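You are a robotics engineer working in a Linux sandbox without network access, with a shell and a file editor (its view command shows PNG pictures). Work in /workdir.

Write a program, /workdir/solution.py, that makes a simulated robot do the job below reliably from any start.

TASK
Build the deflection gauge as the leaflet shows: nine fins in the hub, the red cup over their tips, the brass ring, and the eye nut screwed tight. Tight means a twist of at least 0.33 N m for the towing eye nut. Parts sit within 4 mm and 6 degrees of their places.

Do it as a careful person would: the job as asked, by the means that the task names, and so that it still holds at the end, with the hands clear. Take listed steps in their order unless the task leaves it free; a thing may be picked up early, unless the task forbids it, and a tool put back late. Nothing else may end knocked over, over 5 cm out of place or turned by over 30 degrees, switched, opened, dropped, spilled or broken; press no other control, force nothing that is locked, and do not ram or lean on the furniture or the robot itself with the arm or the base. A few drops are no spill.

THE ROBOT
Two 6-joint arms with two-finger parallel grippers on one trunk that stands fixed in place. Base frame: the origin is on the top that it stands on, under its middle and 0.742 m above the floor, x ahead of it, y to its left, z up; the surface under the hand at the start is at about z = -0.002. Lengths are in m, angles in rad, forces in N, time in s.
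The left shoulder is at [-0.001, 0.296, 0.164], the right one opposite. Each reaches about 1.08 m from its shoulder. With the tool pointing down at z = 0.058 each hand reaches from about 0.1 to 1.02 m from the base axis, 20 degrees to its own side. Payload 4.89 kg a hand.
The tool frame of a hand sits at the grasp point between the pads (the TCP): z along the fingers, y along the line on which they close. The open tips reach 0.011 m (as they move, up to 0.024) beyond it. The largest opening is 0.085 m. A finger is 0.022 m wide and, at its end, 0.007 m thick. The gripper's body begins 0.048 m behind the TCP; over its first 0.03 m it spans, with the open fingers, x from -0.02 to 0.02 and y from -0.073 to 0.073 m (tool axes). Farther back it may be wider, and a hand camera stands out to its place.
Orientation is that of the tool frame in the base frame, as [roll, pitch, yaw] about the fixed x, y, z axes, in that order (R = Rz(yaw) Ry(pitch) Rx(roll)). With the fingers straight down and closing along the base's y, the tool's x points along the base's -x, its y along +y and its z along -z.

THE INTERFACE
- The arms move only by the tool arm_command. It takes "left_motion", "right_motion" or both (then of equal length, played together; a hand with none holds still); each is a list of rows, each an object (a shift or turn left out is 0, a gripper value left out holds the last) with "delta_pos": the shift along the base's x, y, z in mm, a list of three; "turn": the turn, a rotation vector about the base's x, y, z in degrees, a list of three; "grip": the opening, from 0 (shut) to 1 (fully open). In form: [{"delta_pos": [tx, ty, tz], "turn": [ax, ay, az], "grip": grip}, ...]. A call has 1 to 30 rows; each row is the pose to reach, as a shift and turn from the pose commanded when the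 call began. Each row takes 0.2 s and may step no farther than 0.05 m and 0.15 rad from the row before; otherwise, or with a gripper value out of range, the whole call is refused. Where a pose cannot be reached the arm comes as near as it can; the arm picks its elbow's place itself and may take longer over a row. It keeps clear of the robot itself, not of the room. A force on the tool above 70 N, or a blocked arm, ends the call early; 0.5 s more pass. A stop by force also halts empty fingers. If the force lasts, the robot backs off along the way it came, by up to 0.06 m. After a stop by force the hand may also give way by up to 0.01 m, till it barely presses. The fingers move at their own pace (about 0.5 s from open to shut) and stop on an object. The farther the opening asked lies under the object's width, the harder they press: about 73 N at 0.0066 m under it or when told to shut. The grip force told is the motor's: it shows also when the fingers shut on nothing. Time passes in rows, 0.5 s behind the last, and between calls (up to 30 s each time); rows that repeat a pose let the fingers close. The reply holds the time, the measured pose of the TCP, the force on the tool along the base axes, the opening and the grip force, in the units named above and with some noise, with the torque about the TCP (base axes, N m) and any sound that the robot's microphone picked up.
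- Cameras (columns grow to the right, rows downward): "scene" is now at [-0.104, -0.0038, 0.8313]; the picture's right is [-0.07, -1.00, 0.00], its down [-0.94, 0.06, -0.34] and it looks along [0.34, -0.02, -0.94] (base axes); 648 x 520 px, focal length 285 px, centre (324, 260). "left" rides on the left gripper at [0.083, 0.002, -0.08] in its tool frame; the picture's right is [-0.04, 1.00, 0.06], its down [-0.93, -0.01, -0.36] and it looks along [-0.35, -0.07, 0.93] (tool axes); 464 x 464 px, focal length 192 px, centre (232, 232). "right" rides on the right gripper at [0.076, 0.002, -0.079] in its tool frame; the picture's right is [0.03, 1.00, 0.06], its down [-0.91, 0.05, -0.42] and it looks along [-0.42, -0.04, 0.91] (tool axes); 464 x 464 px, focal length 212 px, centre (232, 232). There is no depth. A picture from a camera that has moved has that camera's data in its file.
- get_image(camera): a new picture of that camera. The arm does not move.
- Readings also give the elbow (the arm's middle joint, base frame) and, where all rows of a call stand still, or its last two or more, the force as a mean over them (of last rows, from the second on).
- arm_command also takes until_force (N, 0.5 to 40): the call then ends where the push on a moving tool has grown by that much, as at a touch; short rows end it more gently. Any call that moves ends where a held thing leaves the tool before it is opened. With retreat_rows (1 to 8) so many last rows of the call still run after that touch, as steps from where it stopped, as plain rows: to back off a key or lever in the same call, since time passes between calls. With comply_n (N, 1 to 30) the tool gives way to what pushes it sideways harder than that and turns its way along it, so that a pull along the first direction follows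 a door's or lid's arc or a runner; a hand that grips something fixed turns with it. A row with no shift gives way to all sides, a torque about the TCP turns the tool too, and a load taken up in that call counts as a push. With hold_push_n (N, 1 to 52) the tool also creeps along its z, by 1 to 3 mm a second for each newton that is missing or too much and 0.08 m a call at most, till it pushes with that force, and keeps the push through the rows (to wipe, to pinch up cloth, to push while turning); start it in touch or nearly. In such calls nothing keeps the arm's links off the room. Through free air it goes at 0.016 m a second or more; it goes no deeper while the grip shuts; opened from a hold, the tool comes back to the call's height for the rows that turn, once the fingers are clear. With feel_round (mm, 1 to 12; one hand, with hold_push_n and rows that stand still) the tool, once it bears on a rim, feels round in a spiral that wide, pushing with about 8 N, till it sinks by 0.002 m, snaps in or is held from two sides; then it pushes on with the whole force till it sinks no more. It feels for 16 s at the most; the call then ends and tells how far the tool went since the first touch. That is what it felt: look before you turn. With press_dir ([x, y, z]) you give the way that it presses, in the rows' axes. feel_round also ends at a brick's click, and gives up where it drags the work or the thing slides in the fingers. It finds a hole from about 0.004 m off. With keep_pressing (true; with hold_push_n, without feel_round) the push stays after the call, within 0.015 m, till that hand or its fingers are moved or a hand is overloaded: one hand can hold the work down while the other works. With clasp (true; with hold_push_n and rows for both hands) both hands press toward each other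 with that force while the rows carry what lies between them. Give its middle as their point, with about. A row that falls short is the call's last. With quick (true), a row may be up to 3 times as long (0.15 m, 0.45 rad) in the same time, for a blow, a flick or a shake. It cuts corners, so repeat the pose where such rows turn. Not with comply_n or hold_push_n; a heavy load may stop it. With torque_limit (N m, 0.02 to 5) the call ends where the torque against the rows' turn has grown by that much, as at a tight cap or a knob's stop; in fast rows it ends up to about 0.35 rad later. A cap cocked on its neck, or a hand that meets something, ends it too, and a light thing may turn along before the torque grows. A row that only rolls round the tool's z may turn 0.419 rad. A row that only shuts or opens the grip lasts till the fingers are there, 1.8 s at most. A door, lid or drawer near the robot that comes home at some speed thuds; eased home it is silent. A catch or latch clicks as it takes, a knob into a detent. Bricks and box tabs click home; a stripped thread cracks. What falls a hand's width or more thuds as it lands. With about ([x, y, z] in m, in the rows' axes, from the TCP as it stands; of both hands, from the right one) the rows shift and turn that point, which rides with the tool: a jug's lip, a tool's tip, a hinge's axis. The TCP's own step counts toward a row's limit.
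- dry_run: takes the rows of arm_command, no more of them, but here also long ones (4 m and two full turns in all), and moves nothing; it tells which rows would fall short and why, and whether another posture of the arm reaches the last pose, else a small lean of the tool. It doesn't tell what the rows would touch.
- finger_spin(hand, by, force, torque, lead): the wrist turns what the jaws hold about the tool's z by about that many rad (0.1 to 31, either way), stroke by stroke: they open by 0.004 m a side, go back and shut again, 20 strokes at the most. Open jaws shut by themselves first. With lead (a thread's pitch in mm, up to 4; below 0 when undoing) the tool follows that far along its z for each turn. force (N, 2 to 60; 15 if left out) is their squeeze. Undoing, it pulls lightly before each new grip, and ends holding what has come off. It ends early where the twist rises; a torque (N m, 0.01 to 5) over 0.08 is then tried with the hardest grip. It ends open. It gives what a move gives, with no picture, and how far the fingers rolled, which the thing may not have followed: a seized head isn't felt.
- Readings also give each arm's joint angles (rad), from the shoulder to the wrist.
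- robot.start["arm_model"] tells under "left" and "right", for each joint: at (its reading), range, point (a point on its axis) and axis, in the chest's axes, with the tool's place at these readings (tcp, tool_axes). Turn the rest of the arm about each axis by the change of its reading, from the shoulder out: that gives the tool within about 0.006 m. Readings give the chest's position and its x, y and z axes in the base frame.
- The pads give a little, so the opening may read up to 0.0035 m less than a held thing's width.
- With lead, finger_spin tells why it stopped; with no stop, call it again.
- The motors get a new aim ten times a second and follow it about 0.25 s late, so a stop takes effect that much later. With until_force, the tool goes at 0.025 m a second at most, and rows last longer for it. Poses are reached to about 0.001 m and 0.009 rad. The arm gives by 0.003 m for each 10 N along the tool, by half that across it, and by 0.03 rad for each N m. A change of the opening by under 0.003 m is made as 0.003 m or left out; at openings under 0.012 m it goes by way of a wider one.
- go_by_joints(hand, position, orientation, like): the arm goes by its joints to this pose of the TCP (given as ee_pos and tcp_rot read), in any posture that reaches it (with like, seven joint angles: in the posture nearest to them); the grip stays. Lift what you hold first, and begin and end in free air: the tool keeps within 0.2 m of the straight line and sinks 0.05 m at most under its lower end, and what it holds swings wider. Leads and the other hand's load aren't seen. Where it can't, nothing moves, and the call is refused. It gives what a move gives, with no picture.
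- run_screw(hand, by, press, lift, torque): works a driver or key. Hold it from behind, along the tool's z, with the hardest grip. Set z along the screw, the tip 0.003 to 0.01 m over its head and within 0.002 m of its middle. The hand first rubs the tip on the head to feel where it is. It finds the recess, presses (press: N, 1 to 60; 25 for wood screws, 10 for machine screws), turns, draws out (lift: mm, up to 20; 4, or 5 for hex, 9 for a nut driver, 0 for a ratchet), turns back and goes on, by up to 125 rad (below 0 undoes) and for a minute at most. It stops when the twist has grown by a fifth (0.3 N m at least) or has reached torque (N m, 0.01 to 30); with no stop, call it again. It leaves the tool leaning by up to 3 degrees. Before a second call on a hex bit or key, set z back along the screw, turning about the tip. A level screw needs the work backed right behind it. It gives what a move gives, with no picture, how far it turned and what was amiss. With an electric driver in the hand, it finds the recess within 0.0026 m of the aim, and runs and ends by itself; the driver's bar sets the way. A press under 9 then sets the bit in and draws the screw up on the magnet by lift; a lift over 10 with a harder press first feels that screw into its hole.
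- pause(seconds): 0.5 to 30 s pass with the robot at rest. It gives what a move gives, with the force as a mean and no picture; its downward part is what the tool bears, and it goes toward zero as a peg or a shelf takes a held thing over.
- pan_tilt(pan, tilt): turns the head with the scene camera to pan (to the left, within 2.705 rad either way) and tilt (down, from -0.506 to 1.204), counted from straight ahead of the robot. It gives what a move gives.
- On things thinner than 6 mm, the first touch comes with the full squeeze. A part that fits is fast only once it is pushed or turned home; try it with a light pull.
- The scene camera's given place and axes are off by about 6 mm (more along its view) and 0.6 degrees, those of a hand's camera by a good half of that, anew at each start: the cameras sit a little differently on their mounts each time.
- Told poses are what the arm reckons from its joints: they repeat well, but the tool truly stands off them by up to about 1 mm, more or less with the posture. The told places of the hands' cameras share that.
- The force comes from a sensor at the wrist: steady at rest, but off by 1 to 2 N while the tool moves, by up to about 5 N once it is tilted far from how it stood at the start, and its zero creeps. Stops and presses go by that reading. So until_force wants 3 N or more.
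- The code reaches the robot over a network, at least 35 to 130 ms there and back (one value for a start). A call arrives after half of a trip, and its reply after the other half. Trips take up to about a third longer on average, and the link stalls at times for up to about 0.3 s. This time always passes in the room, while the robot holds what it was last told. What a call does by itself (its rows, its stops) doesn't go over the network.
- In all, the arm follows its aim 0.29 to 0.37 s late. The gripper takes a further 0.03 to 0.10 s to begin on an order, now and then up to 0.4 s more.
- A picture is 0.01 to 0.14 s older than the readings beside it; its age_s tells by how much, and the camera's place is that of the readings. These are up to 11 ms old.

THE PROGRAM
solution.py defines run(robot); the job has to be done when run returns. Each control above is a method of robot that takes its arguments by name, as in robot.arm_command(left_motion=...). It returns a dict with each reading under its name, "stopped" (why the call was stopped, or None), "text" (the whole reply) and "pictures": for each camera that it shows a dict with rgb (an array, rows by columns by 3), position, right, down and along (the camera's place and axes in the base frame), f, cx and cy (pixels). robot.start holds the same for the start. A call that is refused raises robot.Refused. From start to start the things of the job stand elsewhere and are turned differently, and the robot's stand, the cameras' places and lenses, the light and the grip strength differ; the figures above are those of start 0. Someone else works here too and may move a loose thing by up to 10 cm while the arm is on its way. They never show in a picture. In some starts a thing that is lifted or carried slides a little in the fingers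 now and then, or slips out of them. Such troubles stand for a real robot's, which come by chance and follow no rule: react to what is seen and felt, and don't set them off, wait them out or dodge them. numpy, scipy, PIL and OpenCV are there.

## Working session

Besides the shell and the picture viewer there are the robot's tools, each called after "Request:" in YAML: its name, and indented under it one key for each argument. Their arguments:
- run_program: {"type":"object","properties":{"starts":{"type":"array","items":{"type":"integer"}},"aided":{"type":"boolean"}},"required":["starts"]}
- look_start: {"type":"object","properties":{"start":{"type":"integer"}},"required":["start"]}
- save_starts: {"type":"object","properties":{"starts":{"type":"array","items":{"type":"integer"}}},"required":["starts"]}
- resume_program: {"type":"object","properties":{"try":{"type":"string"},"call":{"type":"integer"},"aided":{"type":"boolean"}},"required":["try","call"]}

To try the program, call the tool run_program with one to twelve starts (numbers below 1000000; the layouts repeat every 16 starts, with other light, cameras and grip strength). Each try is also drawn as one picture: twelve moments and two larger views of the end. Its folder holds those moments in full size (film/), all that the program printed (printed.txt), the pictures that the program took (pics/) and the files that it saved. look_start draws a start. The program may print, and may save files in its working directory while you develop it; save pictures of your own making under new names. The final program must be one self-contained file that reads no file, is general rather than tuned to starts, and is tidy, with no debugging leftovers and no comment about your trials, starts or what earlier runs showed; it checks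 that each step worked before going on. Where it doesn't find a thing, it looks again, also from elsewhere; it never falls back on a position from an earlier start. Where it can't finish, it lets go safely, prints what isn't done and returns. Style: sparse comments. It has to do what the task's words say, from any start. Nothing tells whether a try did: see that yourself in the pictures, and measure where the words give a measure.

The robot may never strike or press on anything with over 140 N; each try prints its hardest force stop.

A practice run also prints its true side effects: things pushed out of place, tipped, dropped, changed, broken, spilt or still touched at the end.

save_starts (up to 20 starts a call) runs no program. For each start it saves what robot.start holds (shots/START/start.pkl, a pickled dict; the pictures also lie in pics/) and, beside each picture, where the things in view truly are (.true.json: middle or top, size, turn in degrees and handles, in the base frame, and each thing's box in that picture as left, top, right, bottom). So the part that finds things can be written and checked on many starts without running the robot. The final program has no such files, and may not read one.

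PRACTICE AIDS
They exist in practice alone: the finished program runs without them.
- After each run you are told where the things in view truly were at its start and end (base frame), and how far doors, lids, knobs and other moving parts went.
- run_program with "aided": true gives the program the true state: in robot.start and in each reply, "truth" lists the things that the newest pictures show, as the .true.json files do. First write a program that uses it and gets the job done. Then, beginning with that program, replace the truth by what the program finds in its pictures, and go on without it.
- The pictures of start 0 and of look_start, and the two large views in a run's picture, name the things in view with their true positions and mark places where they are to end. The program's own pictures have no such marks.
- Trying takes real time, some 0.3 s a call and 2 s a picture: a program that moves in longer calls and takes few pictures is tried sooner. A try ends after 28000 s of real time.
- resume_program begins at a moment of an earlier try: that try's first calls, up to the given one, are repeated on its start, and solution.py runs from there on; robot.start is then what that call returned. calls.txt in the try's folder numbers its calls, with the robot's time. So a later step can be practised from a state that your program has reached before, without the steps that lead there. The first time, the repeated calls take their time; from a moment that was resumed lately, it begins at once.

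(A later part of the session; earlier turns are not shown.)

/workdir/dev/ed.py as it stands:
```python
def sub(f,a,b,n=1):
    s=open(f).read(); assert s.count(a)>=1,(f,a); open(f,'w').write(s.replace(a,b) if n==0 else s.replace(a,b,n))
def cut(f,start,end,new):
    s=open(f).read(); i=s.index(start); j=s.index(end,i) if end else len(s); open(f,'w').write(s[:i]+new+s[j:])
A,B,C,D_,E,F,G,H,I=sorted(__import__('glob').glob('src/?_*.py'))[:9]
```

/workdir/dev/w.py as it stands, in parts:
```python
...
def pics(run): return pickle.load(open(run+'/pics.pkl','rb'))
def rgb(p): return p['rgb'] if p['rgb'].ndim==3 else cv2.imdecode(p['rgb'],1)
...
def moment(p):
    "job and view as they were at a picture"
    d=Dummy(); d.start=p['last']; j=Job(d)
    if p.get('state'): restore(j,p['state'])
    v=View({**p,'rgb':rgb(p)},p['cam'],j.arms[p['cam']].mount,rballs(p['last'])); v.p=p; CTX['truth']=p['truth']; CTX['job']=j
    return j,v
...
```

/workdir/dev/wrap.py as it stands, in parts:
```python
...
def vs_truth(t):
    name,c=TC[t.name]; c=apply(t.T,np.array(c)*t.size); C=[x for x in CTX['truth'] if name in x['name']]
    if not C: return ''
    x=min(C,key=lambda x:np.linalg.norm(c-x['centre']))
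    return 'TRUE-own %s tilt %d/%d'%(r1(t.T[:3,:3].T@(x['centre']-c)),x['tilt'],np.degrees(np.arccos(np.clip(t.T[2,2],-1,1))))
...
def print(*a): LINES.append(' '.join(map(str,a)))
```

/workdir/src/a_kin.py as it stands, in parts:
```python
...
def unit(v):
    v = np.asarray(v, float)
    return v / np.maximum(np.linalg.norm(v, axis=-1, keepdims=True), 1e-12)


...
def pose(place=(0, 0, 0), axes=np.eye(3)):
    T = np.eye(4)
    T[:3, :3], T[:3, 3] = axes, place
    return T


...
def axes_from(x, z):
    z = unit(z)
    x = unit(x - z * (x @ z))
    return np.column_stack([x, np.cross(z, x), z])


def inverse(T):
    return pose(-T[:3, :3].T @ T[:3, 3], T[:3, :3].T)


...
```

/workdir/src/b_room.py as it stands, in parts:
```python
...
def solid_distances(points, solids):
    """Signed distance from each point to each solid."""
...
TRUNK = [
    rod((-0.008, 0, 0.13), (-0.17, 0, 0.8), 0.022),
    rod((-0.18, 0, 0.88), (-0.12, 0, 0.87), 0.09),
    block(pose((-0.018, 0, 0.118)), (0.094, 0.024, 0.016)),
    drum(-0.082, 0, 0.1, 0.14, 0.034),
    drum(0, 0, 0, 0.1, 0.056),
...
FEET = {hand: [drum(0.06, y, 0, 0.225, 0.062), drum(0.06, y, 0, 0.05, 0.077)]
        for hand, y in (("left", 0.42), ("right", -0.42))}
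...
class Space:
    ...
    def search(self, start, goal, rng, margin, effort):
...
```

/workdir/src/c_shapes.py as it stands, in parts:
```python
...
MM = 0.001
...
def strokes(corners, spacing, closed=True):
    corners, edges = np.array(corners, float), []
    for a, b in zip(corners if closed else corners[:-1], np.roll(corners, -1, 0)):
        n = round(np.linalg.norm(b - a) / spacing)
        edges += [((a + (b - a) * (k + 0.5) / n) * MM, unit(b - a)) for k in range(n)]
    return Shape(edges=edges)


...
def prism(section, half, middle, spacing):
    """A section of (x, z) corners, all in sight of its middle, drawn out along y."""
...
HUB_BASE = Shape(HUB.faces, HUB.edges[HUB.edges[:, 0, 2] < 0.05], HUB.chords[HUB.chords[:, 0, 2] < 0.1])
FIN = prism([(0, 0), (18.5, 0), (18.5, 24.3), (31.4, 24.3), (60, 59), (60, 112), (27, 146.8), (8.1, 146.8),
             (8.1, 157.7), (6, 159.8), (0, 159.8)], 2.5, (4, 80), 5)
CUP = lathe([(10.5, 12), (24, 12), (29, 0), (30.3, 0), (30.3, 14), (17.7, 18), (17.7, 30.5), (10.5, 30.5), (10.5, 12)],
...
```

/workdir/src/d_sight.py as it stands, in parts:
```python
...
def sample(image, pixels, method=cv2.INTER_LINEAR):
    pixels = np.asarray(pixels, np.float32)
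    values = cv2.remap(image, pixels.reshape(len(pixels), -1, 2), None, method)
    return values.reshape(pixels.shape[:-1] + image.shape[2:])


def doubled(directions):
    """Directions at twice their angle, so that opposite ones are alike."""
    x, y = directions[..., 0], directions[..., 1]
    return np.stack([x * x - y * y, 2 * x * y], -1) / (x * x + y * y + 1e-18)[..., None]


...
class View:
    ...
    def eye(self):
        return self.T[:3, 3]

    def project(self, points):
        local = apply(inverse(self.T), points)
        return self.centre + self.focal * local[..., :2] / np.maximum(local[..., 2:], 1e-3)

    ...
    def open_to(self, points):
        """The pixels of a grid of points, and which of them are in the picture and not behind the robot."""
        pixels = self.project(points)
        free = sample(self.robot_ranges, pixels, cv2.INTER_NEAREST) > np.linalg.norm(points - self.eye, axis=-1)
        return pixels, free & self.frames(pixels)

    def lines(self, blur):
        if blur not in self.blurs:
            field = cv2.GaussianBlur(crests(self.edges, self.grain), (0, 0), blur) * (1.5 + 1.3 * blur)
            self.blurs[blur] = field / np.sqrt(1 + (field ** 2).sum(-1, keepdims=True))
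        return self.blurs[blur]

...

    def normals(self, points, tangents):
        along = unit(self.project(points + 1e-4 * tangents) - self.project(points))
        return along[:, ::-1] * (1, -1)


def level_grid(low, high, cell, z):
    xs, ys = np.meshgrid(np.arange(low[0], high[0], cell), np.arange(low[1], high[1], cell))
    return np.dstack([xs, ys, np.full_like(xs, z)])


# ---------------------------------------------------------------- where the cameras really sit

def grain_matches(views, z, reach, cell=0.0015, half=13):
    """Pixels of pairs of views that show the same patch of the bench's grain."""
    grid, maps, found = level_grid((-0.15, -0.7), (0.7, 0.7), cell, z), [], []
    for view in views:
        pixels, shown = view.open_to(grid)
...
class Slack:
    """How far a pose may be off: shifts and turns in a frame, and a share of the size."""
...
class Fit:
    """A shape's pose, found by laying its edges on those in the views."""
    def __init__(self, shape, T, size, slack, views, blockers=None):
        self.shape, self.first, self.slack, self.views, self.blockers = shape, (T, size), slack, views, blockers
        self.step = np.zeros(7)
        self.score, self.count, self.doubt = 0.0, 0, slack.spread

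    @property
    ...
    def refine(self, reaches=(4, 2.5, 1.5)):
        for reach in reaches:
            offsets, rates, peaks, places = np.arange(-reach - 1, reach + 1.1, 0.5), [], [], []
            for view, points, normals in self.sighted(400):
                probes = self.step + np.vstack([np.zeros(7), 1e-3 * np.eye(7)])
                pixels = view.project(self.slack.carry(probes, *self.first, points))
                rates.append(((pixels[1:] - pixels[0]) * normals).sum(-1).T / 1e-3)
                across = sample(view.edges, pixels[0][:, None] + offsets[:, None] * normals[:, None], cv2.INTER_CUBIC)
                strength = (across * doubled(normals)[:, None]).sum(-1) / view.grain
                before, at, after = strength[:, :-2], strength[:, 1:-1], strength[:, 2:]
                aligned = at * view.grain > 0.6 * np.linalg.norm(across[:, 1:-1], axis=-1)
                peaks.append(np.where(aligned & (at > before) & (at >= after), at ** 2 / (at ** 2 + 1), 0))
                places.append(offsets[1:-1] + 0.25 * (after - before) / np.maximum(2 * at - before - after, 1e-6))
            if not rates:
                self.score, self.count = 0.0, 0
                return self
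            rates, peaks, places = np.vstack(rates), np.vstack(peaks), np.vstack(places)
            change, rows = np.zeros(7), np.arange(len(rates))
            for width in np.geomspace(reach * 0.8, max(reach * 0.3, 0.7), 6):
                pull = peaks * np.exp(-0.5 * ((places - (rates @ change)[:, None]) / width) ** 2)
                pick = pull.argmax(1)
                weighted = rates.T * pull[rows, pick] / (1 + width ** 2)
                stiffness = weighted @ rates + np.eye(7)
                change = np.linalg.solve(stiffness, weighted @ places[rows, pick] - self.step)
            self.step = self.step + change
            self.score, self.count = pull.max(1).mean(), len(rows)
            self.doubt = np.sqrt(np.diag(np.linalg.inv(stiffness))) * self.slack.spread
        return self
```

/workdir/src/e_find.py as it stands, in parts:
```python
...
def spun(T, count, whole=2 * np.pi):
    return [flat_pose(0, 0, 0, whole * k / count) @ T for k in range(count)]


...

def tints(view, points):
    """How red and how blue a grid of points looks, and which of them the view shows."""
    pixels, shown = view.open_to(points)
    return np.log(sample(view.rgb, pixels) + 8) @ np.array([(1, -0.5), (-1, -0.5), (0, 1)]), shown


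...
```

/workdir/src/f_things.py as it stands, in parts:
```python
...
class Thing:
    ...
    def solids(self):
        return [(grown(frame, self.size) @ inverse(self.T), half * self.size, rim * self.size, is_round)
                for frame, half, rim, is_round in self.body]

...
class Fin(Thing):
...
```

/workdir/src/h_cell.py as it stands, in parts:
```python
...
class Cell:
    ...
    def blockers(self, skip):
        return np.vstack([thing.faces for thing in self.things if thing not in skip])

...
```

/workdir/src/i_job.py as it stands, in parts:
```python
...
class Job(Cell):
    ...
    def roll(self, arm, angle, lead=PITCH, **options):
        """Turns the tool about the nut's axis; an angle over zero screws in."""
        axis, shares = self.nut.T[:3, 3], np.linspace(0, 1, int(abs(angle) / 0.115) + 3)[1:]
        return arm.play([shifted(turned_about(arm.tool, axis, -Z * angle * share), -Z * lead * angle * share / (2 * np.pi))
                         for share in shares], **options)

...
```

View /workdir/dev/a.png

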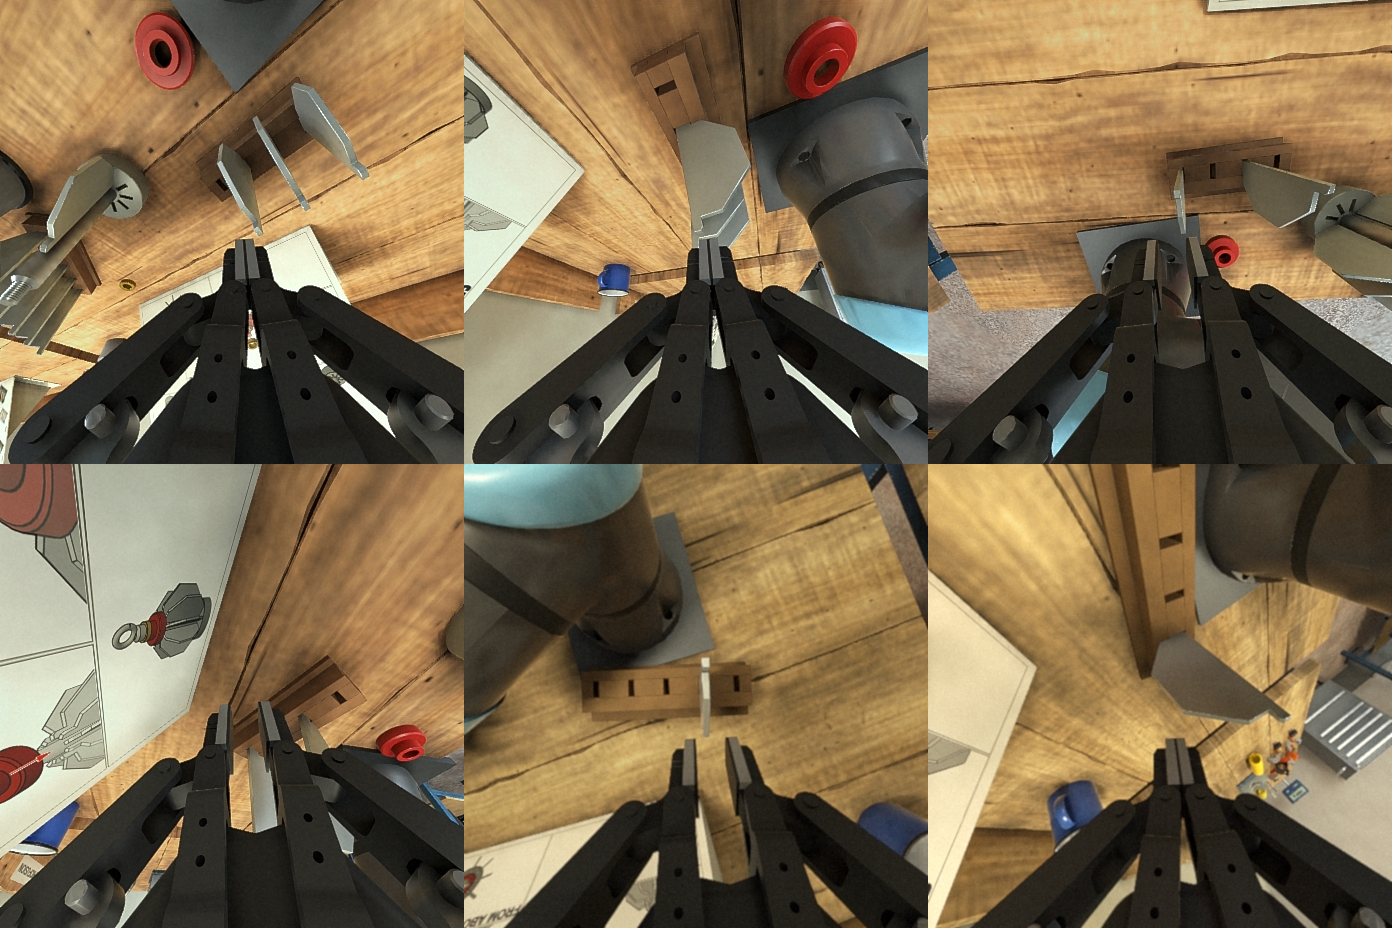

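```bash
cd /workdir && export OMP_NUM_THREADS=1 OPENBLAS_NUM_THREADS=1; python -c "
import cv2; print(cv2.__version__, cv2.createLineSegmentDetector())"; python - <<'E'
exec(open('dev/ed.py').read())
sub(C,'''FIN = prism([(0, 0), (18.5, 0), (18.5, 24.3), (31.4, 24.3), (60, 59), (60, 112), (27, 146.8), (8.1, 146.8),
             (8.1, 157.7), (6, 159.8), (0, 159.8)], 2.5, (4, 80), 5)''','''FIN_SECTION = [(0, 0), (18.5, 0), (18.5, 24.3), (31.4, 24.3), (60, 59), (60, 112), (27, 146.8), (8.1, 146.8),
               (8.1, 157.7), (6, 159.8), (0, 159.8)]
FIN_CORNERS = np.insert(FIN_SECTION, 1, 0, axis=1) * MM
FIN = prism(FIN_SECTION, 2.5, (4, 80), 5)''')
sub(D_,'''    def normals(self, points, tangents):
        along = unit(self.project(points + 1e-4 * tangents) - self.project(points))
        return along[:, ::-1] * (1, -1)
''','''    def normals(self, points, tangents):
        along = unit(self.project(points + 1e-4 * tangents) - self.project(points))
        return along[..., ::-1] * (1, -1)

    def votes(self, points, tangents, blur):
        """How well a grid of points with tangents lies on edges."""
        pixels, shown = self.open_to(points)
        return (sample(self.lines(blur), pixels) * doubled(self.normals(points, tangents))).sum(-1) * shown

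    @functools.cached_property
    def segments(self):
        """The end pixels of the straight edges."""
        found = [cv2.createLineSegmentDetector().detect(self.rgb[..., k].astype(np.uint8))[0] for k in (0, 2)]
        ends = np.concatenate([np.zeros((0, 2, 2))] + [lines.reshape(-1, 2, 2) for lines in found if lines is not None])
        return ends[np.linalg.norm(ends[:, 1] - ends[:, 0], axis=1) > 14]
''')
sub(D_,'''        self.score, self.count, self.doubt = 0.0, 0, slack.spread
''','''        self.points, self.support = np.zeros((0, 3)), np.zeros(0)

    @property
    def count(self):
        return len(self.support)

    @property
    def score(self):
        return self.support.sum() / max(self.count, 1)
''')
sub(D_,'''            offsets, rates, peaks, places = np.arange(-reach - 1, reach + 1.1, 0.5), [], [], []
            for view, points, normals in self.sighted(400):''','''            offsets, rates, peaks, places = np.arange(-reach - 1, reach + 1.1, 0.5), [], [], []
            sighted = list(self.sighted(400))
            if not sighted:
                self.points, self.support = np.zeros((0, 3)), np.zeros(0)
                break
            for view, points, normals in sighted:''')
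sub(D_,'''            if not rates:
                self.score, self.count = 0.0, 0
                return self
''','')
sub(D_,'''            self.score, self.count = pull.max(1).mean(), len(rows)
            self.doubt = np.sqrt(np.diag(np.linalg.inv(stiffness))) * self.slack.spread
''','''            self.points, self.support = np.vstack([points for _, points, _ in sighted]), pull.max(1)
''')
sub(E,'''def tints(view''','''def best_apart(scores, marks, least, count):
    """The indices of the best scores whose marks differ from those of all better ones."""
    left, best = np.argsort(-scores), []
    while len(left) and len(best) < count:
        best.append(left[0])
        left = left[np.abs(marks[left] - marks[left[0]]).max(1) > least]
    return best


def edges_in_space(views, low, high, solids):
    """The ends of straight edges within a box that the views agree on and that no known solid accounts for."""
    found = [np.zeros((0, 2, 3))]
    for a, b in itertools.permutations(views, 2):
        rays, planes = a.rays(a.segments), np.cross(*b.rays(b.segments).transpose(1, 0, 2))
        ranges = planes @ (b.eye - a.eye) / (rays @ planes.T + 1e-12)
        ends = (a.eye + ranges.transpose(0, 2, 1)[..., None] * rays[:, None]).reshape(-1, 2, 3)
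        length = np.linalg.norm(ends[:, 1] - ends[:, 0], axis=1)
        found.append(ends[np.all((ends > low) & (ends < high), (1, 2)) & (length > 0.03) & (length < 0.18)])
    ends = np.concatenate(found)
    ends = ends[::len(ends) // 30000 + 1]
    if not len(ends):
        return ends
    points, along = np.linspace(ends[:, 0], ends[:, 1], 10, axis=1), (ends[:, 1] - ends[:, 0])[:, None]
    scores = sum(view.votes(points, unit(along), 1).mean(1) for view in views) * np.linalg.norm(along[:, 0], axis=1) ** 0.25
    scores[np.median(solid_distances(points[:, 1::3], solids).min(-1), axis=1) < 0.003] = 0
    return ends[best_apart(scores, np.hstack([ends.mean(1), np.abs(along[:, 0]) / 2]), 0.008, 60)]


def fins_along(ends, size):
    """Poses in which one of a fin's long edges begins or ends with a given edge."""
    corners, length, poses = FIN_CORNERS * size, np.linalg.norm(ends[1] - ends[0]), []
    rolls = np.array(spun(np.eye(4), 24))
    for edge in np.stack([corners, np.roll(corners, 1, 0)], 1):
        if length - 0.01 < np.linalg.norm(edge[1] - edge[0]) > 0.035:
            for (a, b), (c, d) in itertools.product((ends, ends[::-1]), (edge, edge[::-1])):
                poses += list(pose(a, axes_from(unit((0.3, 0.5, 0.8)), b - a)) @ rolls @ inverse(pose(c, axes_from(Y, d - c))))
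    return poses


def find_stray_fin(views, size, low, high, solids, blockers):
    """Fits of a fin in any pose within a box."""
    poses = np.array([T for ends in edges_in_space(views, low, high, solids) for T in fins_along(ends, size)]).reshape(-1, 4, 4)
    points, tangents = (rows @ poses[:, :3, :3].transpose(0, 2, 1) for rows in strokes(FIN_CORNERS / MM, 10).edges.transpose(1, 0, 2))
    points = points * size + poses[:, None, :3, 3]
    keep = np.flatnonzero(points[..., 2].min(1) > low[2] - 0.006)
    if not len(keep):
        return []
    votes = sum(view.votes(points[keep], tangents[keep], 3) for view in views)
    scores = np.sort([part.mean(1) for part in np.array_split(votes, 8, axis=1)], axis=0)[:6].mean(0)
    likely = keep[best_apart(scores, points[keep, ::10].reshape(len(keep), -1), 0.015, 80)]
    likely = likely[np.median(solid_distances(points[likely], solids).min(-1), axis=1) > 0.004][:16]
    fits = [Fit(FIN, poses[k], size, Slack(pose(points[k].mean(0)), 0.004, 0.1), views, blockers) for k in likely]
    return [fit.search().refine() for fit in fits]


def tints(view''')
E
cat > dev/t.py <<'E'
exec(open('dev/w.py').read())
def all_round(fit):
    d=(fit.points-Fin.middle)/(.03,1,.08); s=(np.arctan2(d[:,2],d[:,0])/np.pi*4+4).astype(int)%8
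    return np.sort(np.bincount(s,fit.support,8)/(np.bincount(s,minlength=8)+4))
ims=[]
for run,ks in(('020_start4',(18,19,20)),('020_start4',(57,58,59)),('020_start7',(50,51,52)),('020_start4',(51,52,53))):
    P=pics('runs/'+run); j=moment(P[ks[0]])[0]; V=[moment(P[k])[1] for k in ks]
    fin=[f for f in j.fins if f not in j.things]; fin=fin[0] if fin else Fin(pose((.2,.25,0)),j.hub.size); c=fin.centre
    others=[t for t in j.things if t is not fin]; t=time.time()
    F=find_stray_fin(V,fin.size,np.append(c[:2]-.2,j.bench-.004),np.append(c[:2]+.2,.2),j.solids([fin])+TRUNK+FEET['left']+FEET['right'],j.blockers([fin]))
    F.sort(key=lambda f:-all_round(f)[:5].mean()); print(run,ks,[len(v.segments) for v in V],round(time.time()-t,1))
    for f in F[:5]:
        fin.T=f.T; print('   %.2f %.2f %d'%(all_round(f)[:5].mean(),f.score,f.count),vs_truth(fin))
E
python dev/t.py
```

```text
4.12.0 < cv2.LineSegmentDetector 0x7f0507058c10>
020_start4 (18, 19, 20) [569, 513, 468] 1.9
   0.38 0.50 280 TRUE-own [117.4  60.5  54.8] tilt 0/93
   0.33 0.50 273 TRUE-own [110.4 -60.4 -45.6] tilt 0/90
   0.31 0.46 261 TRUE-own [117.1 -60.6 -56. ] tilt 0/87
   0.30 0.46 266 TRUE-own [117.3  60.1  73.5] tilt 0/93
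   0.29 0.36 316 TRUE-own [-43.1 -38.2  23.3] tilt 7/50
020_start4 (57, 58, 59) [561, 437, 559] 1.9
   0.26 0.38 353 TRUE-own [  85.4 -143.5  114.4] tilt 0/94
   0.25 0.38 328 TRUE-own [ 79.6 144.1 -97.1] tilt 0/90
   0.24 0.39 332 TRUE-own [  79.  -144.4   96.6] tilt 0/89
   0.24 0.39 328 TRUE-own [  80.7 -144.2  136.3] tilt 0/90
   0.24 0.40 331 TRUE-own [  80.   144.  -124.6] tilt 0/90
020_start7 (50, 51, 52) [363, 398, 236] 1.4
   0.25 0.41 170 TRUE-own [ 37.5  81.8 199.4] tilt 6/66
   0.22 0.31 179 TRUE-own [-146.6 -130.4  -86.9] tilt 6/23
   0.22 0.34 214 TRUE-own [-149.3 -130.   -51.5] tilt 6/19
   0.21 0.34 215 TRUE-own [-148.   133.3   55.4] tilt 6/160
   0.20 0.31 221 TRUE-own [-165.   115.3   31.5] tilt 6/161
020_start4 (51, 52, 53) [361, 546, 565] 1.7
   0.35 0.50 208 TRUE-own [-163.5  -78.5   24.5] tilt 0/90
   0.33 0.44 218 TRUE-own [  80.3 -146.7   20.6] tilt 0/96
   0.30 0.42 215 TRUE-own [140.8 -68.3  19. ] tilt 0/94
   0.30 0.43 206 TRUE-own [  76.5 -147.6  -20.6] tilt 0/89
   0.29 0.44 202 TRUE-own [  77.5 -147.2  -35.1] tilt 0/89
```

```bash
cd /workdir && wc -l src/* dev/*.py dev/*.sh && cat src/a_kin.py src/b_room.py
```

```text
   149 src/a_kin.py
   207 src/b_room.py
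   116 src/c_shapes.py
   303 src/d_sight.py
   210 src/e_find.py
   179 src/f_things.py
   204 src/g_arm.py
   192 src/h_cell.py
   375 src/i_job.py
    68 dev/cal.py
    21 dev/e1.py
    28 dev/e2.py
    33 dev/e3.py
    64 dev/e4.py
     3 dev/e5.py
    49 dev/e6.py
    29 dev/e7.py
     5 dev/ed.py
    53 dev/fake.py
    21 dev/geo.py
    37 dev/lib0.py
   106 dev/lib1.py
    16 dev/mont.py
    22 dev/over.py
    11 dev/sheet.py
    13 dev/t.py
     2 dev/t1.py
    26 dev/t10.py
    20 dev/t2.py
    21 dev/t3.py
    16 dev/t4.py
    17 dev/t5.py
     9 dev/t6.py
    16 dev/t7.py
     7 dev/t8.py
     5 dev/t9.py
    14 dev/tab.py
    10 dev/tab2.py
    16 dev/tri.py
    44 dev/v.py
    31 dev/w.py
    10 dev/why.py
    87 dev/wrap.py
    30 dev/x1.py
    13 dev/mk.sh
  2908 total
"""Builds the deflection gauge: nine fins, the red cup, the brass ring and the eye nut."""
import collections
import functools
import itertools
import operator

import cv2
import numpy as np
from scipy import ndimage, optimize
from scipy.spatial.transform import Rotation

HANDS = ("left", "right")
OTHER = {"left": "right", "right": "left"}
X, Y, Z = np.eye(3)
first = operator.itemgetter(0)


# ---------------------------------------------------------------- poses

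def unit(v):
    v = np.asarray(v, float)
    return v / np.maximum(np.linalg.norm(v, axis=-1, keepdims=True), 1e-12)


def turn(vector):
    return Rotation.from_rotvec(vector).as_matrix()


def turn_vector(matrix):
    return Rotation.from_matrix(matrix).as_rotvec()


def wrap(angle, period=2 * np.pi):
    return (angle + period / 2) % period - period / 2


def pose(place=(0, 0, 0), axes=np.eye(3)):
    T = np.eye(4)
    T[:3, :3], T[:3, 3] = axes, place
    return T


def flat_pose(x, y, z, yaw):
    return pose((x, y, z), turn(Z * yaw))


def axes_from(x, z):
    z = unit(z)
    x = unit(x - z * (x @ z))
    return np.column_stack([x, np.cross(z, x), z])


def inverse(T):
    return pose(-T[:3, :3].T @ T[:3, 3], T[:3, :3].T)


def apply(T, points):
    return np.asarray(points, float) @ T[:3, :3].T + T[:3, 3]


def grown(T, size):
    return pose(T[:3, 3] * size, T[:3, :3])


def shifted(T, shift):
    return pose(T[:3, 3] + shift, T[:3, :3])


def turned_about(T, point, vector):
    R = turn(vector)
    return pose(point + R @ (T[:3, 3] - point), R @ T[:3, :3])


def yaw_of(T):
    return np.arctan2(T[1, 0], T[0, 0])


def gap(A, B):
    """Distance and angle between two poses."""
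    return np.linalg.norm(A[:3, 3] - B[:3, 3]), np.linalg.norm(turn_vector(A[:3, :3] @ B[:3, :3].T))


def line(A, B, step=0.01, angle=0.1):
    """Poses along the straight way from A (left out) to B."""
    shift, vector = B[:3, 3] - A[:3, 3], turn_vector(B[:3, :3] @ A[:3, :3].T)
    n = int(max(1, np.ceil(np.linalg.norm(shift) / step), np.ceil(np.linalg.norm(vector) / angle)))
    return [pose(A[:3, 3] + shift * k / n, turn(vector * k / n) @ A[:3, :3]) for k in range(1, n + 1)]


def tool_down(place, camera_yaw, pitch=0.0, roll=0.0):
    """Tool pointing down, its camera toward camera_yaw; pitch leans the wrist toward the camera."""
    R = turn(Z * camera_yaw) @ turn(Y * pitch) @ turn(X * roll) @ np.diag([1.0, -1.0, -1.0])
    return pose(place, R)


# ---------------------------------------------------------------- the arms

SHOULDER = np.array([0.06, -0.42, 0.164])  # the left arm mirrors the right one
UPPER_ARM, FOREARM, SIDE_STEP, WRIST, HAND = 0.425, 0.392, 0.134, 0.1, 0.242
JOINT_LOW = np.array([-2.93, -1.62, 0.2, -1.11, 0.3, -3.01])
JOINT_HIGH = np.array([2.93, 1.91, 2.82, 4.72, 2.84, 3.01])
MIRROR = {"right": np.ones(3), "left": np.array([1.0, -1.0, 1.0])}
FULL_OPEN = 0.085


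def chain(hand, q):
    """Four points and three directions along the arm, and the tool's pose, for joint rows q."""
    q = np.atleast_2d(q)
    q1, q2, q3, q4, q5, q6 = q.T[:, :, None]
    ahead, side = np.cos(q1) * X + np.sin(q1) * Y, np.cos(q1) * Y - np.sin(q1) * X
    elbow = SHOULDER + UPPER_ARM * (np.sin(q2) * ahead + np.cos(q2) * Z)
    wrist = elbow + FOREARM * (np.sin(q2 + q3) * ahead + np.cos(q2 + q3) * Z)
    link = np.cos(q2 + q3 - q4) * ahead - np.sin(q2 + q3 - q4) * Z
    centre = wrist + SIDE_STEP * side + WRIST * link
    z = np.cos(q5) * side + np.sin(q5) * np.cross(side, link)
    x = -np.cos(q6) * link - np.sin(q6) * np.cross(z, link)
    m = MIRROR[hand]
    T = np.tile(np.eye(4), (len(q), 1, 1))
    T[:, :3, 0], T[:, :3, 1], T[:, :3, 2] = x * m, np.cross(z * m, x * m), z * m
    T[:, :3, 3] = (centre + HAND * z) * m
    shoulder = np.broadcast_to(SHOULDER, elbow.shape)
    return np.stack([shoulder, elbow, wrist, centre, side, link, ahead], 1) * m, T


def tool_at(hand, q):
    return chain(hand, q)[1][0]


def joints_for(hand, T):
    """Joint angles for a tool pose with the arm ahead and the elbow up, or None."""
    m = MIRROR[hand]
    x, z = T[:3, 0] * m, T[:3, 2] * m
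    centre = T[:3, 3] * m - HAND * z - SHOULDER
    radius = np.hypot(*centre[:2])
    if radius < SIDE_STEP + 0.02:
        return None
    q1 = wrap(np.arctan2(centre[1], centre[0]) - np.arcsin(SIDE_STEP / radius))
    ahead, side = np.array([np.cos(q1), np.sin(q1), 0]), np.array([-np.sin(q1), np.cos(q1), 0])
    link = unit(np.cross(z, side))
    wrist = centre - WRIST * link
    out, up = wrist @ ahead, wrist[2]
    bend = (out ** 2 + up ** 2 - UPPER_ARM ** 2 - FOREARM ** 2) / (2 * UPPER_ARM * FOREARM)
    if abs(bend) > 1:
        return None
    q3 = np.arccos(bend)
    q2 = np.arctan2(out, up) - np.arctan2(FOREARM * np.sin(q3), UPPER_ARM + FOREARM * bend)
    q4 = wrap(q2 + q3 - np.arctan2(-link[2], link @ ahead) - 1.8) + 1.8
    q = np.array([q1, q2, q3, q4, np.arccos(np.clip(z @ side, -1, 1)), np.arctan2(-x @ np.cross(z, link), -x @ link)])
    return q if np.all((q > JOINT_LOW) & (q < JOINT_HIGH)) else None


# ---------------------------------------------------------------- clearance and paths

def block(T, half, rim=0.0):
    return inverse(T), np.array(half, float), rim, False


def drum(x, y, low, high, radius):
    return inverse(pose((x, y, (low + high) / 2))), np.array([radius, 1.0, (high - low) / 2]), 0.0, True


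def rod(a, b, radius):
    a, b = np.array(a, float), np.array(b, float)
    across = Y if abs(unit(b - a)[1]) < 0.9 else X
    return block(pose((a + b) / 2, axes_from(across, b - a)), (0, 0, np.linalg.norm(b - a) / 2), radius)


def solid_distances(points, solids):
    """Signed distance from each point to each solid."""
    frames, half, rim, is_round = (np.array(column, np.float32) for column in zip(*solids))
    flat = points.reshape(-1, 3).astype(np.float32)
    x, y, z = (np.abs(flat @ frames[:, k, :3].T + frames[:, k, 3]) for k in range(3))
    rounds = is_round > 0
    x[:, rounds], y[:, rounds] = np.hypot(x[:, rounds], y[:, rounds]), 0
    x, y, z = x - half[:, 0], y - half[:, 1], z - half[:, 2]
    outside = np.sqrt(np.maximum(x, 0) ** 2 + np.maximum(y, 0) ** 2 + np.maximum(z, 0) ** 2)
    inside = np.minimum(np.maximum(np.maximum(x, y), z), 0)
    return (outside + inside - rim).reshape(*points.shape[:-1], -1)


TRUNK = [
    rod((-0.008, 0, 0.13), (-0.17, 0, 0.8), 0.022),
    rod((-0.18, 0, 0.88), (-0.12, 0, 0.87), 0.09),
    block(pose((-0.018, 0, 0.118)), (0.094, 0.024, 0.016)),
    drum(-0.082, 0, 0.1, 0.14, 0.034),
    drum(0, 0, 0, 0.1, 0.056),
]
FEET = {hand: [drum(0.06, y, 0, 0.225, 0.062), drum(0.06, y, 0, 0.05, 0.077)]
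        for hand, y in (("left", 0.42), ("right", -0.42))}
BOUNDS = [block(pose((x, 0, 0.5)), (0.1, 2, 1)) for x in (-0.54, 0.8)]


def arm_ball_table():
    """Each ball of an arm as weights on the rows that chain gives, with its radius."""
    balls = [((1, 0, 0, 0, s, 0, 0), 0.061) for s in (0.07, 0.11, 0.145)]
    balls += [((1, 0, 0, 0, 0.178, 0, s), 0.03) for s in (-0.032, 0.032)]
    balls += [((1 - t, t, 0, 0, 0.138, 0, 0), 0.06 if abs(t - 0.5) > 0.25 else 0.052) for t in np.arange(1, 8) / 8]
    balls += [((0, 1, 0, 0, s, 0, 0), 0.066) for s in (0.15, 0.085, 0.02)]
    balls += [((0, 1 - t, t, 0, 0.007, 0, 0), 0.046) for t in np.arange(1, 8) / 8]
    balls += [((0, 0, 1, 0, s, 0, 0), 0.046) for s in (-0.015, 0.03, 0.08)]
    balls += [((0, 0, 1, 0, SIDE_STEP, s, 0), 0.046) for s in (-0.02, 0.02, 0.06)]
    return np.array([weights for weights, _ in balls]), np.array([radius for _, radius in balls])


ARM_WEIGHTS, ARM_RADII = arm_ball_table()
UPPER_BALLS, FOREARM_BALLS = 15, 22


def finger_reach(opening):
    """How far the finger tips stand beyond the TCP."""
    return np.sqrt(0.0575 ** 2 - (opening / 2 - 0.0055) ** 2) - 0.033


def hand_balls(opening):
    """Balls (x, y, z, radius) in the tool's frame that fill wrist, gripper, camera and fingers."""
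    inner, tip = opening / 2, finger_reach(opening)
    knuckle = 0.0552 + 0.16 * inner, -0.0633 - 0.55 * inner
    balls = [(0, 0, z, 0.045) for z in (-0.26, -0.22, -0.18, -0.145, -0.115)]
    balls += [(0.048, 0, -0.105, 0.014), (0.076, 0, -0.093, 0.025)]
    for side in (-1, 1):
        half = [(x, inner + 0.0037, tip - z, 0.005) for x in (-0.007, 0, 0.007) for z in (0.004, 0.012, 0.02)]
        half += [(x, inner + y, tip - z, r) for x in (-0.006, 0.006)
                 for y, z, r in ((0.006, 0.03, 0.008), (0.012, 0.042, 0.011), (0.025, 0.052, 0.011))]
        half += [(x, 0.0132 + t * (inner - 0.0057), -0.0773 + t * (tip + 0.033), 0.01)
                 for x in (-0.011, 0.011) for t in (0.3, 0.65, 1)]
        half += [(0, (inner + 0.025 + knuckle[0]) / 2, (tip - 0.052 + knuckle[1]) / 2, 0.016)]
        half += [(0, *knuckle, 0.017), (0, 0.02, -0.092, 0.03)]
        balls += [(x, side * y, z, r) for x, y, z, r in half]
    return np.array(balls)


def arm_balls(hand, q, tool_balls):
    rows, T = chain(hand, q)
    at_tool = tool_balls[:, :3] @ T[:, :3, :3].transpose(0, 2, 1) + T[:, None, :3, 3]
    return np.concatenate([ARM_WEIGHTS @ rows, at_tool], 1), np.concatenate([ARM_RADII, tool_balls[:, 3]])


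def arm_solids(hand, q, opening):
    """A resting arm as solids."""
    rows, T = chain(hand, q)
    (shoulder, elbow, wrist, centre, side, link, _), T = rows[0], T[0]
    tip = finger_reach(opening)
    return [
        rod(shoulder, shoulder + 0.15 * side, 0.066),
        rod(shoulder + 0.138 * side, elbow + 0.138 * side, 0.058),
        rod(elbow + 0.02 * side, elbow + 0.15 * side, 0.066),
        rod(elbow + 0.007 * side, wrist + 0.007 * side, 0.046),
        rod(wrist - 0.015 * side, wrist + SIDE_STEP * side, 0.046),
        rod(centre - 0.12 * link, centre, 0.046),
        rod(*apply(T, [(0, 0, -0.26), (0, 0, -0.11)]), 0.045),
        rod(*apply(T, [(0.05, 0, -0.1), (0.076, 0, -0.093)]), 0.025),
        block(T @ pose((0, 0, -0.062)), (0.02, 0.075, 0.035)),
        block(T @ pose((0, 0, tip - 0.025)), (0.013, opening / 2 + 0.015, 0.025)),
    ]


class Space:
    """Where one arm may be, given the solids of the room and of the rest of the robot."""

    def __init__(self, hand, tool_balls, room, robot):
        self.hand, self.tool_balls = hand, tool_balls
        self.room, self.robot = room, robot + TRUNK + FEET[OTHER[hand]]

    def gaps(self, q):
        """For joint rows q, the gaps of the arm's sections to the room's solids and to the robot itself."""
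        centres, radii = arm_balls(self.hand, q, self.tool_balls)
        n, k = len(centres), len(self.room)
        outer = solid_distances(centres, self.room + self.robot + FEET[self.hand]) - radii[:, None]
        outer[:, :UPPER_BALLS, -2:] = 1.0
        outer = np.minimum.reduceat(outer, (0, UPPER_BALLS, len(ARM_RADII) + 4), axis=1)
        far, near = slice(FOREARM_BALLS, None), slice(FOREARM_BALLS)
        own = np.linalg.norm(centres[:, far, None] - centres[:, None, near], axis=-1) - radii[far, None] - radii[near]
        own[:, :len(ARM_RADII) + 3 - FOREARM_BALLS, UPPER_BALLS:] = 1.0
        return outer[:, :, :k].reshape(n, -1), np.hstack([outer[:, :, k:].reshape(n, -1), own.min((1, 2))[:, None]])

    def margins(self, q):
        """Along joint rows q, the least gap to anything and that to the robot's other parts."""
        room, robot = self.gaps(q)
        room[:, ::len(self.room)] *= 5  # the bench, which is the room's first solid, may come closest
        return min(room.min(), robot.min() - 0.008), robot[:, :-1].min()

    def leeway(self, q):
        return self.margins(q)[0]

    def straight(self, poses):
        """Joint rows for poses that follow one another, or None where the arm cannot follow."""
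        rows = [joints_for(self.hand, T) for T in poses]
        if any(q is None for q in rows) or (len(rows) > 1 and np.abs(np.diff(rows, axis=0)).max() > 0.6):
            return None
        return np.array(rows)

    def path(self, start, goal, rng):
        """Corners in joint space of a free way from start to goal, or None."""
        for margin, effort in ((0.025, 0), (0.014, 0), (0.02, 200), (0.007, 400)):
            corners = self.search(start, goal, rng, margin, effort)
            if corners:
                return corners
        return None

    def search(self, start, goal, rng, margin, effort):
        need = [np.minimum(g.min(0) - 0.002, margin) for g in self.gaps(np.array([start, goal]))]

        def free(a, b):
            n = int(np.ceil(joint_travel(a, b) / 0.02)) + 1
            rows = np.linspace(b, a, n, endpoint=False)
            for part in (rows[::5], np.delete(rows, slice(None, None, 5), 0)):
                if len(part) and not all(np.all(g >= least) for g, least in zip(self.gaps(part), need)):
                    return False
            return True

        if free(start, goal):
            return [start, goal]
        ends = [tool_at(self.hand, q) for q in (start, goal)]
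        trees = [[(start, None)], [(goal, None)]]
        for tree, T in zip(trees, ends):
            for rise in (0.05, 0.1, 0.17, 0.25, 0.33):
                q = joints_for(self.hand, shifted(T, Z * rise))
                if q is None or not free(tree[-1][0], q):
                    break
                tree.append((q, tree[-1]))
        pairs = sorted(itertools.product(*map(enumerate, trees)), key=lambda p: p[0][0] + p[1][0])
        link = next(((a, b) for (_, a), (_, b) in pairs[1:] if free(a[0], b[0])), None)
        for k in range(effort):
            if link:
                break
            mine, theirs = trees[k % 2], trees[1 - k % 2]
            aim = start + (goal - start) * rng.uniform(-0.2, 1.2, 6) + rng.normal(0, 0.5, 6)
            aim = np.clip(aim, JOINT_LOW, JOINT_HIGH)
            near = min(mine, key=lambda node: joint_travel(node[0], aim))
            q = near[0] + (aim - near[0]) * min(1.0, 0.35 / joint_travel(near[0], aim))
            same = joints_for(self.hand, tool_at(self.hand, q))
            if same is None or np.abs(same - q).max() > 0.01 or not free(near[0], q):
                continue
            mine.append((q, near))
            other = min(theirs, key=lambda node: joint_travel(node[0], q))
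            if free(q, other[0]):
                link = (other, mine[-1]) if k % 2 else (mine[-1], other)
        if not link:
            return None
        corners = list(ancestors(link[0]))[::-1] + list(ancestors(link[1]))
        short, k = [start], 0
        while k < len(corners) - 1:
            k = next((j for j in range(len(corners) - 1, k + 1, -1) if free(corners[k], corners[j])), k + 1)
            short.append(corners[k])
        return short


def joint_travel(a, b):
    """About how far the arm's parts move between two postures."""
    return np.linalg.norm((a - b) * (0.75, 0.75, 0.55, 0.35, 0.3, 0.12)) + 1e-9


def ancestors(node):
    while node:
        yield node[0]
        node = node[1]
```

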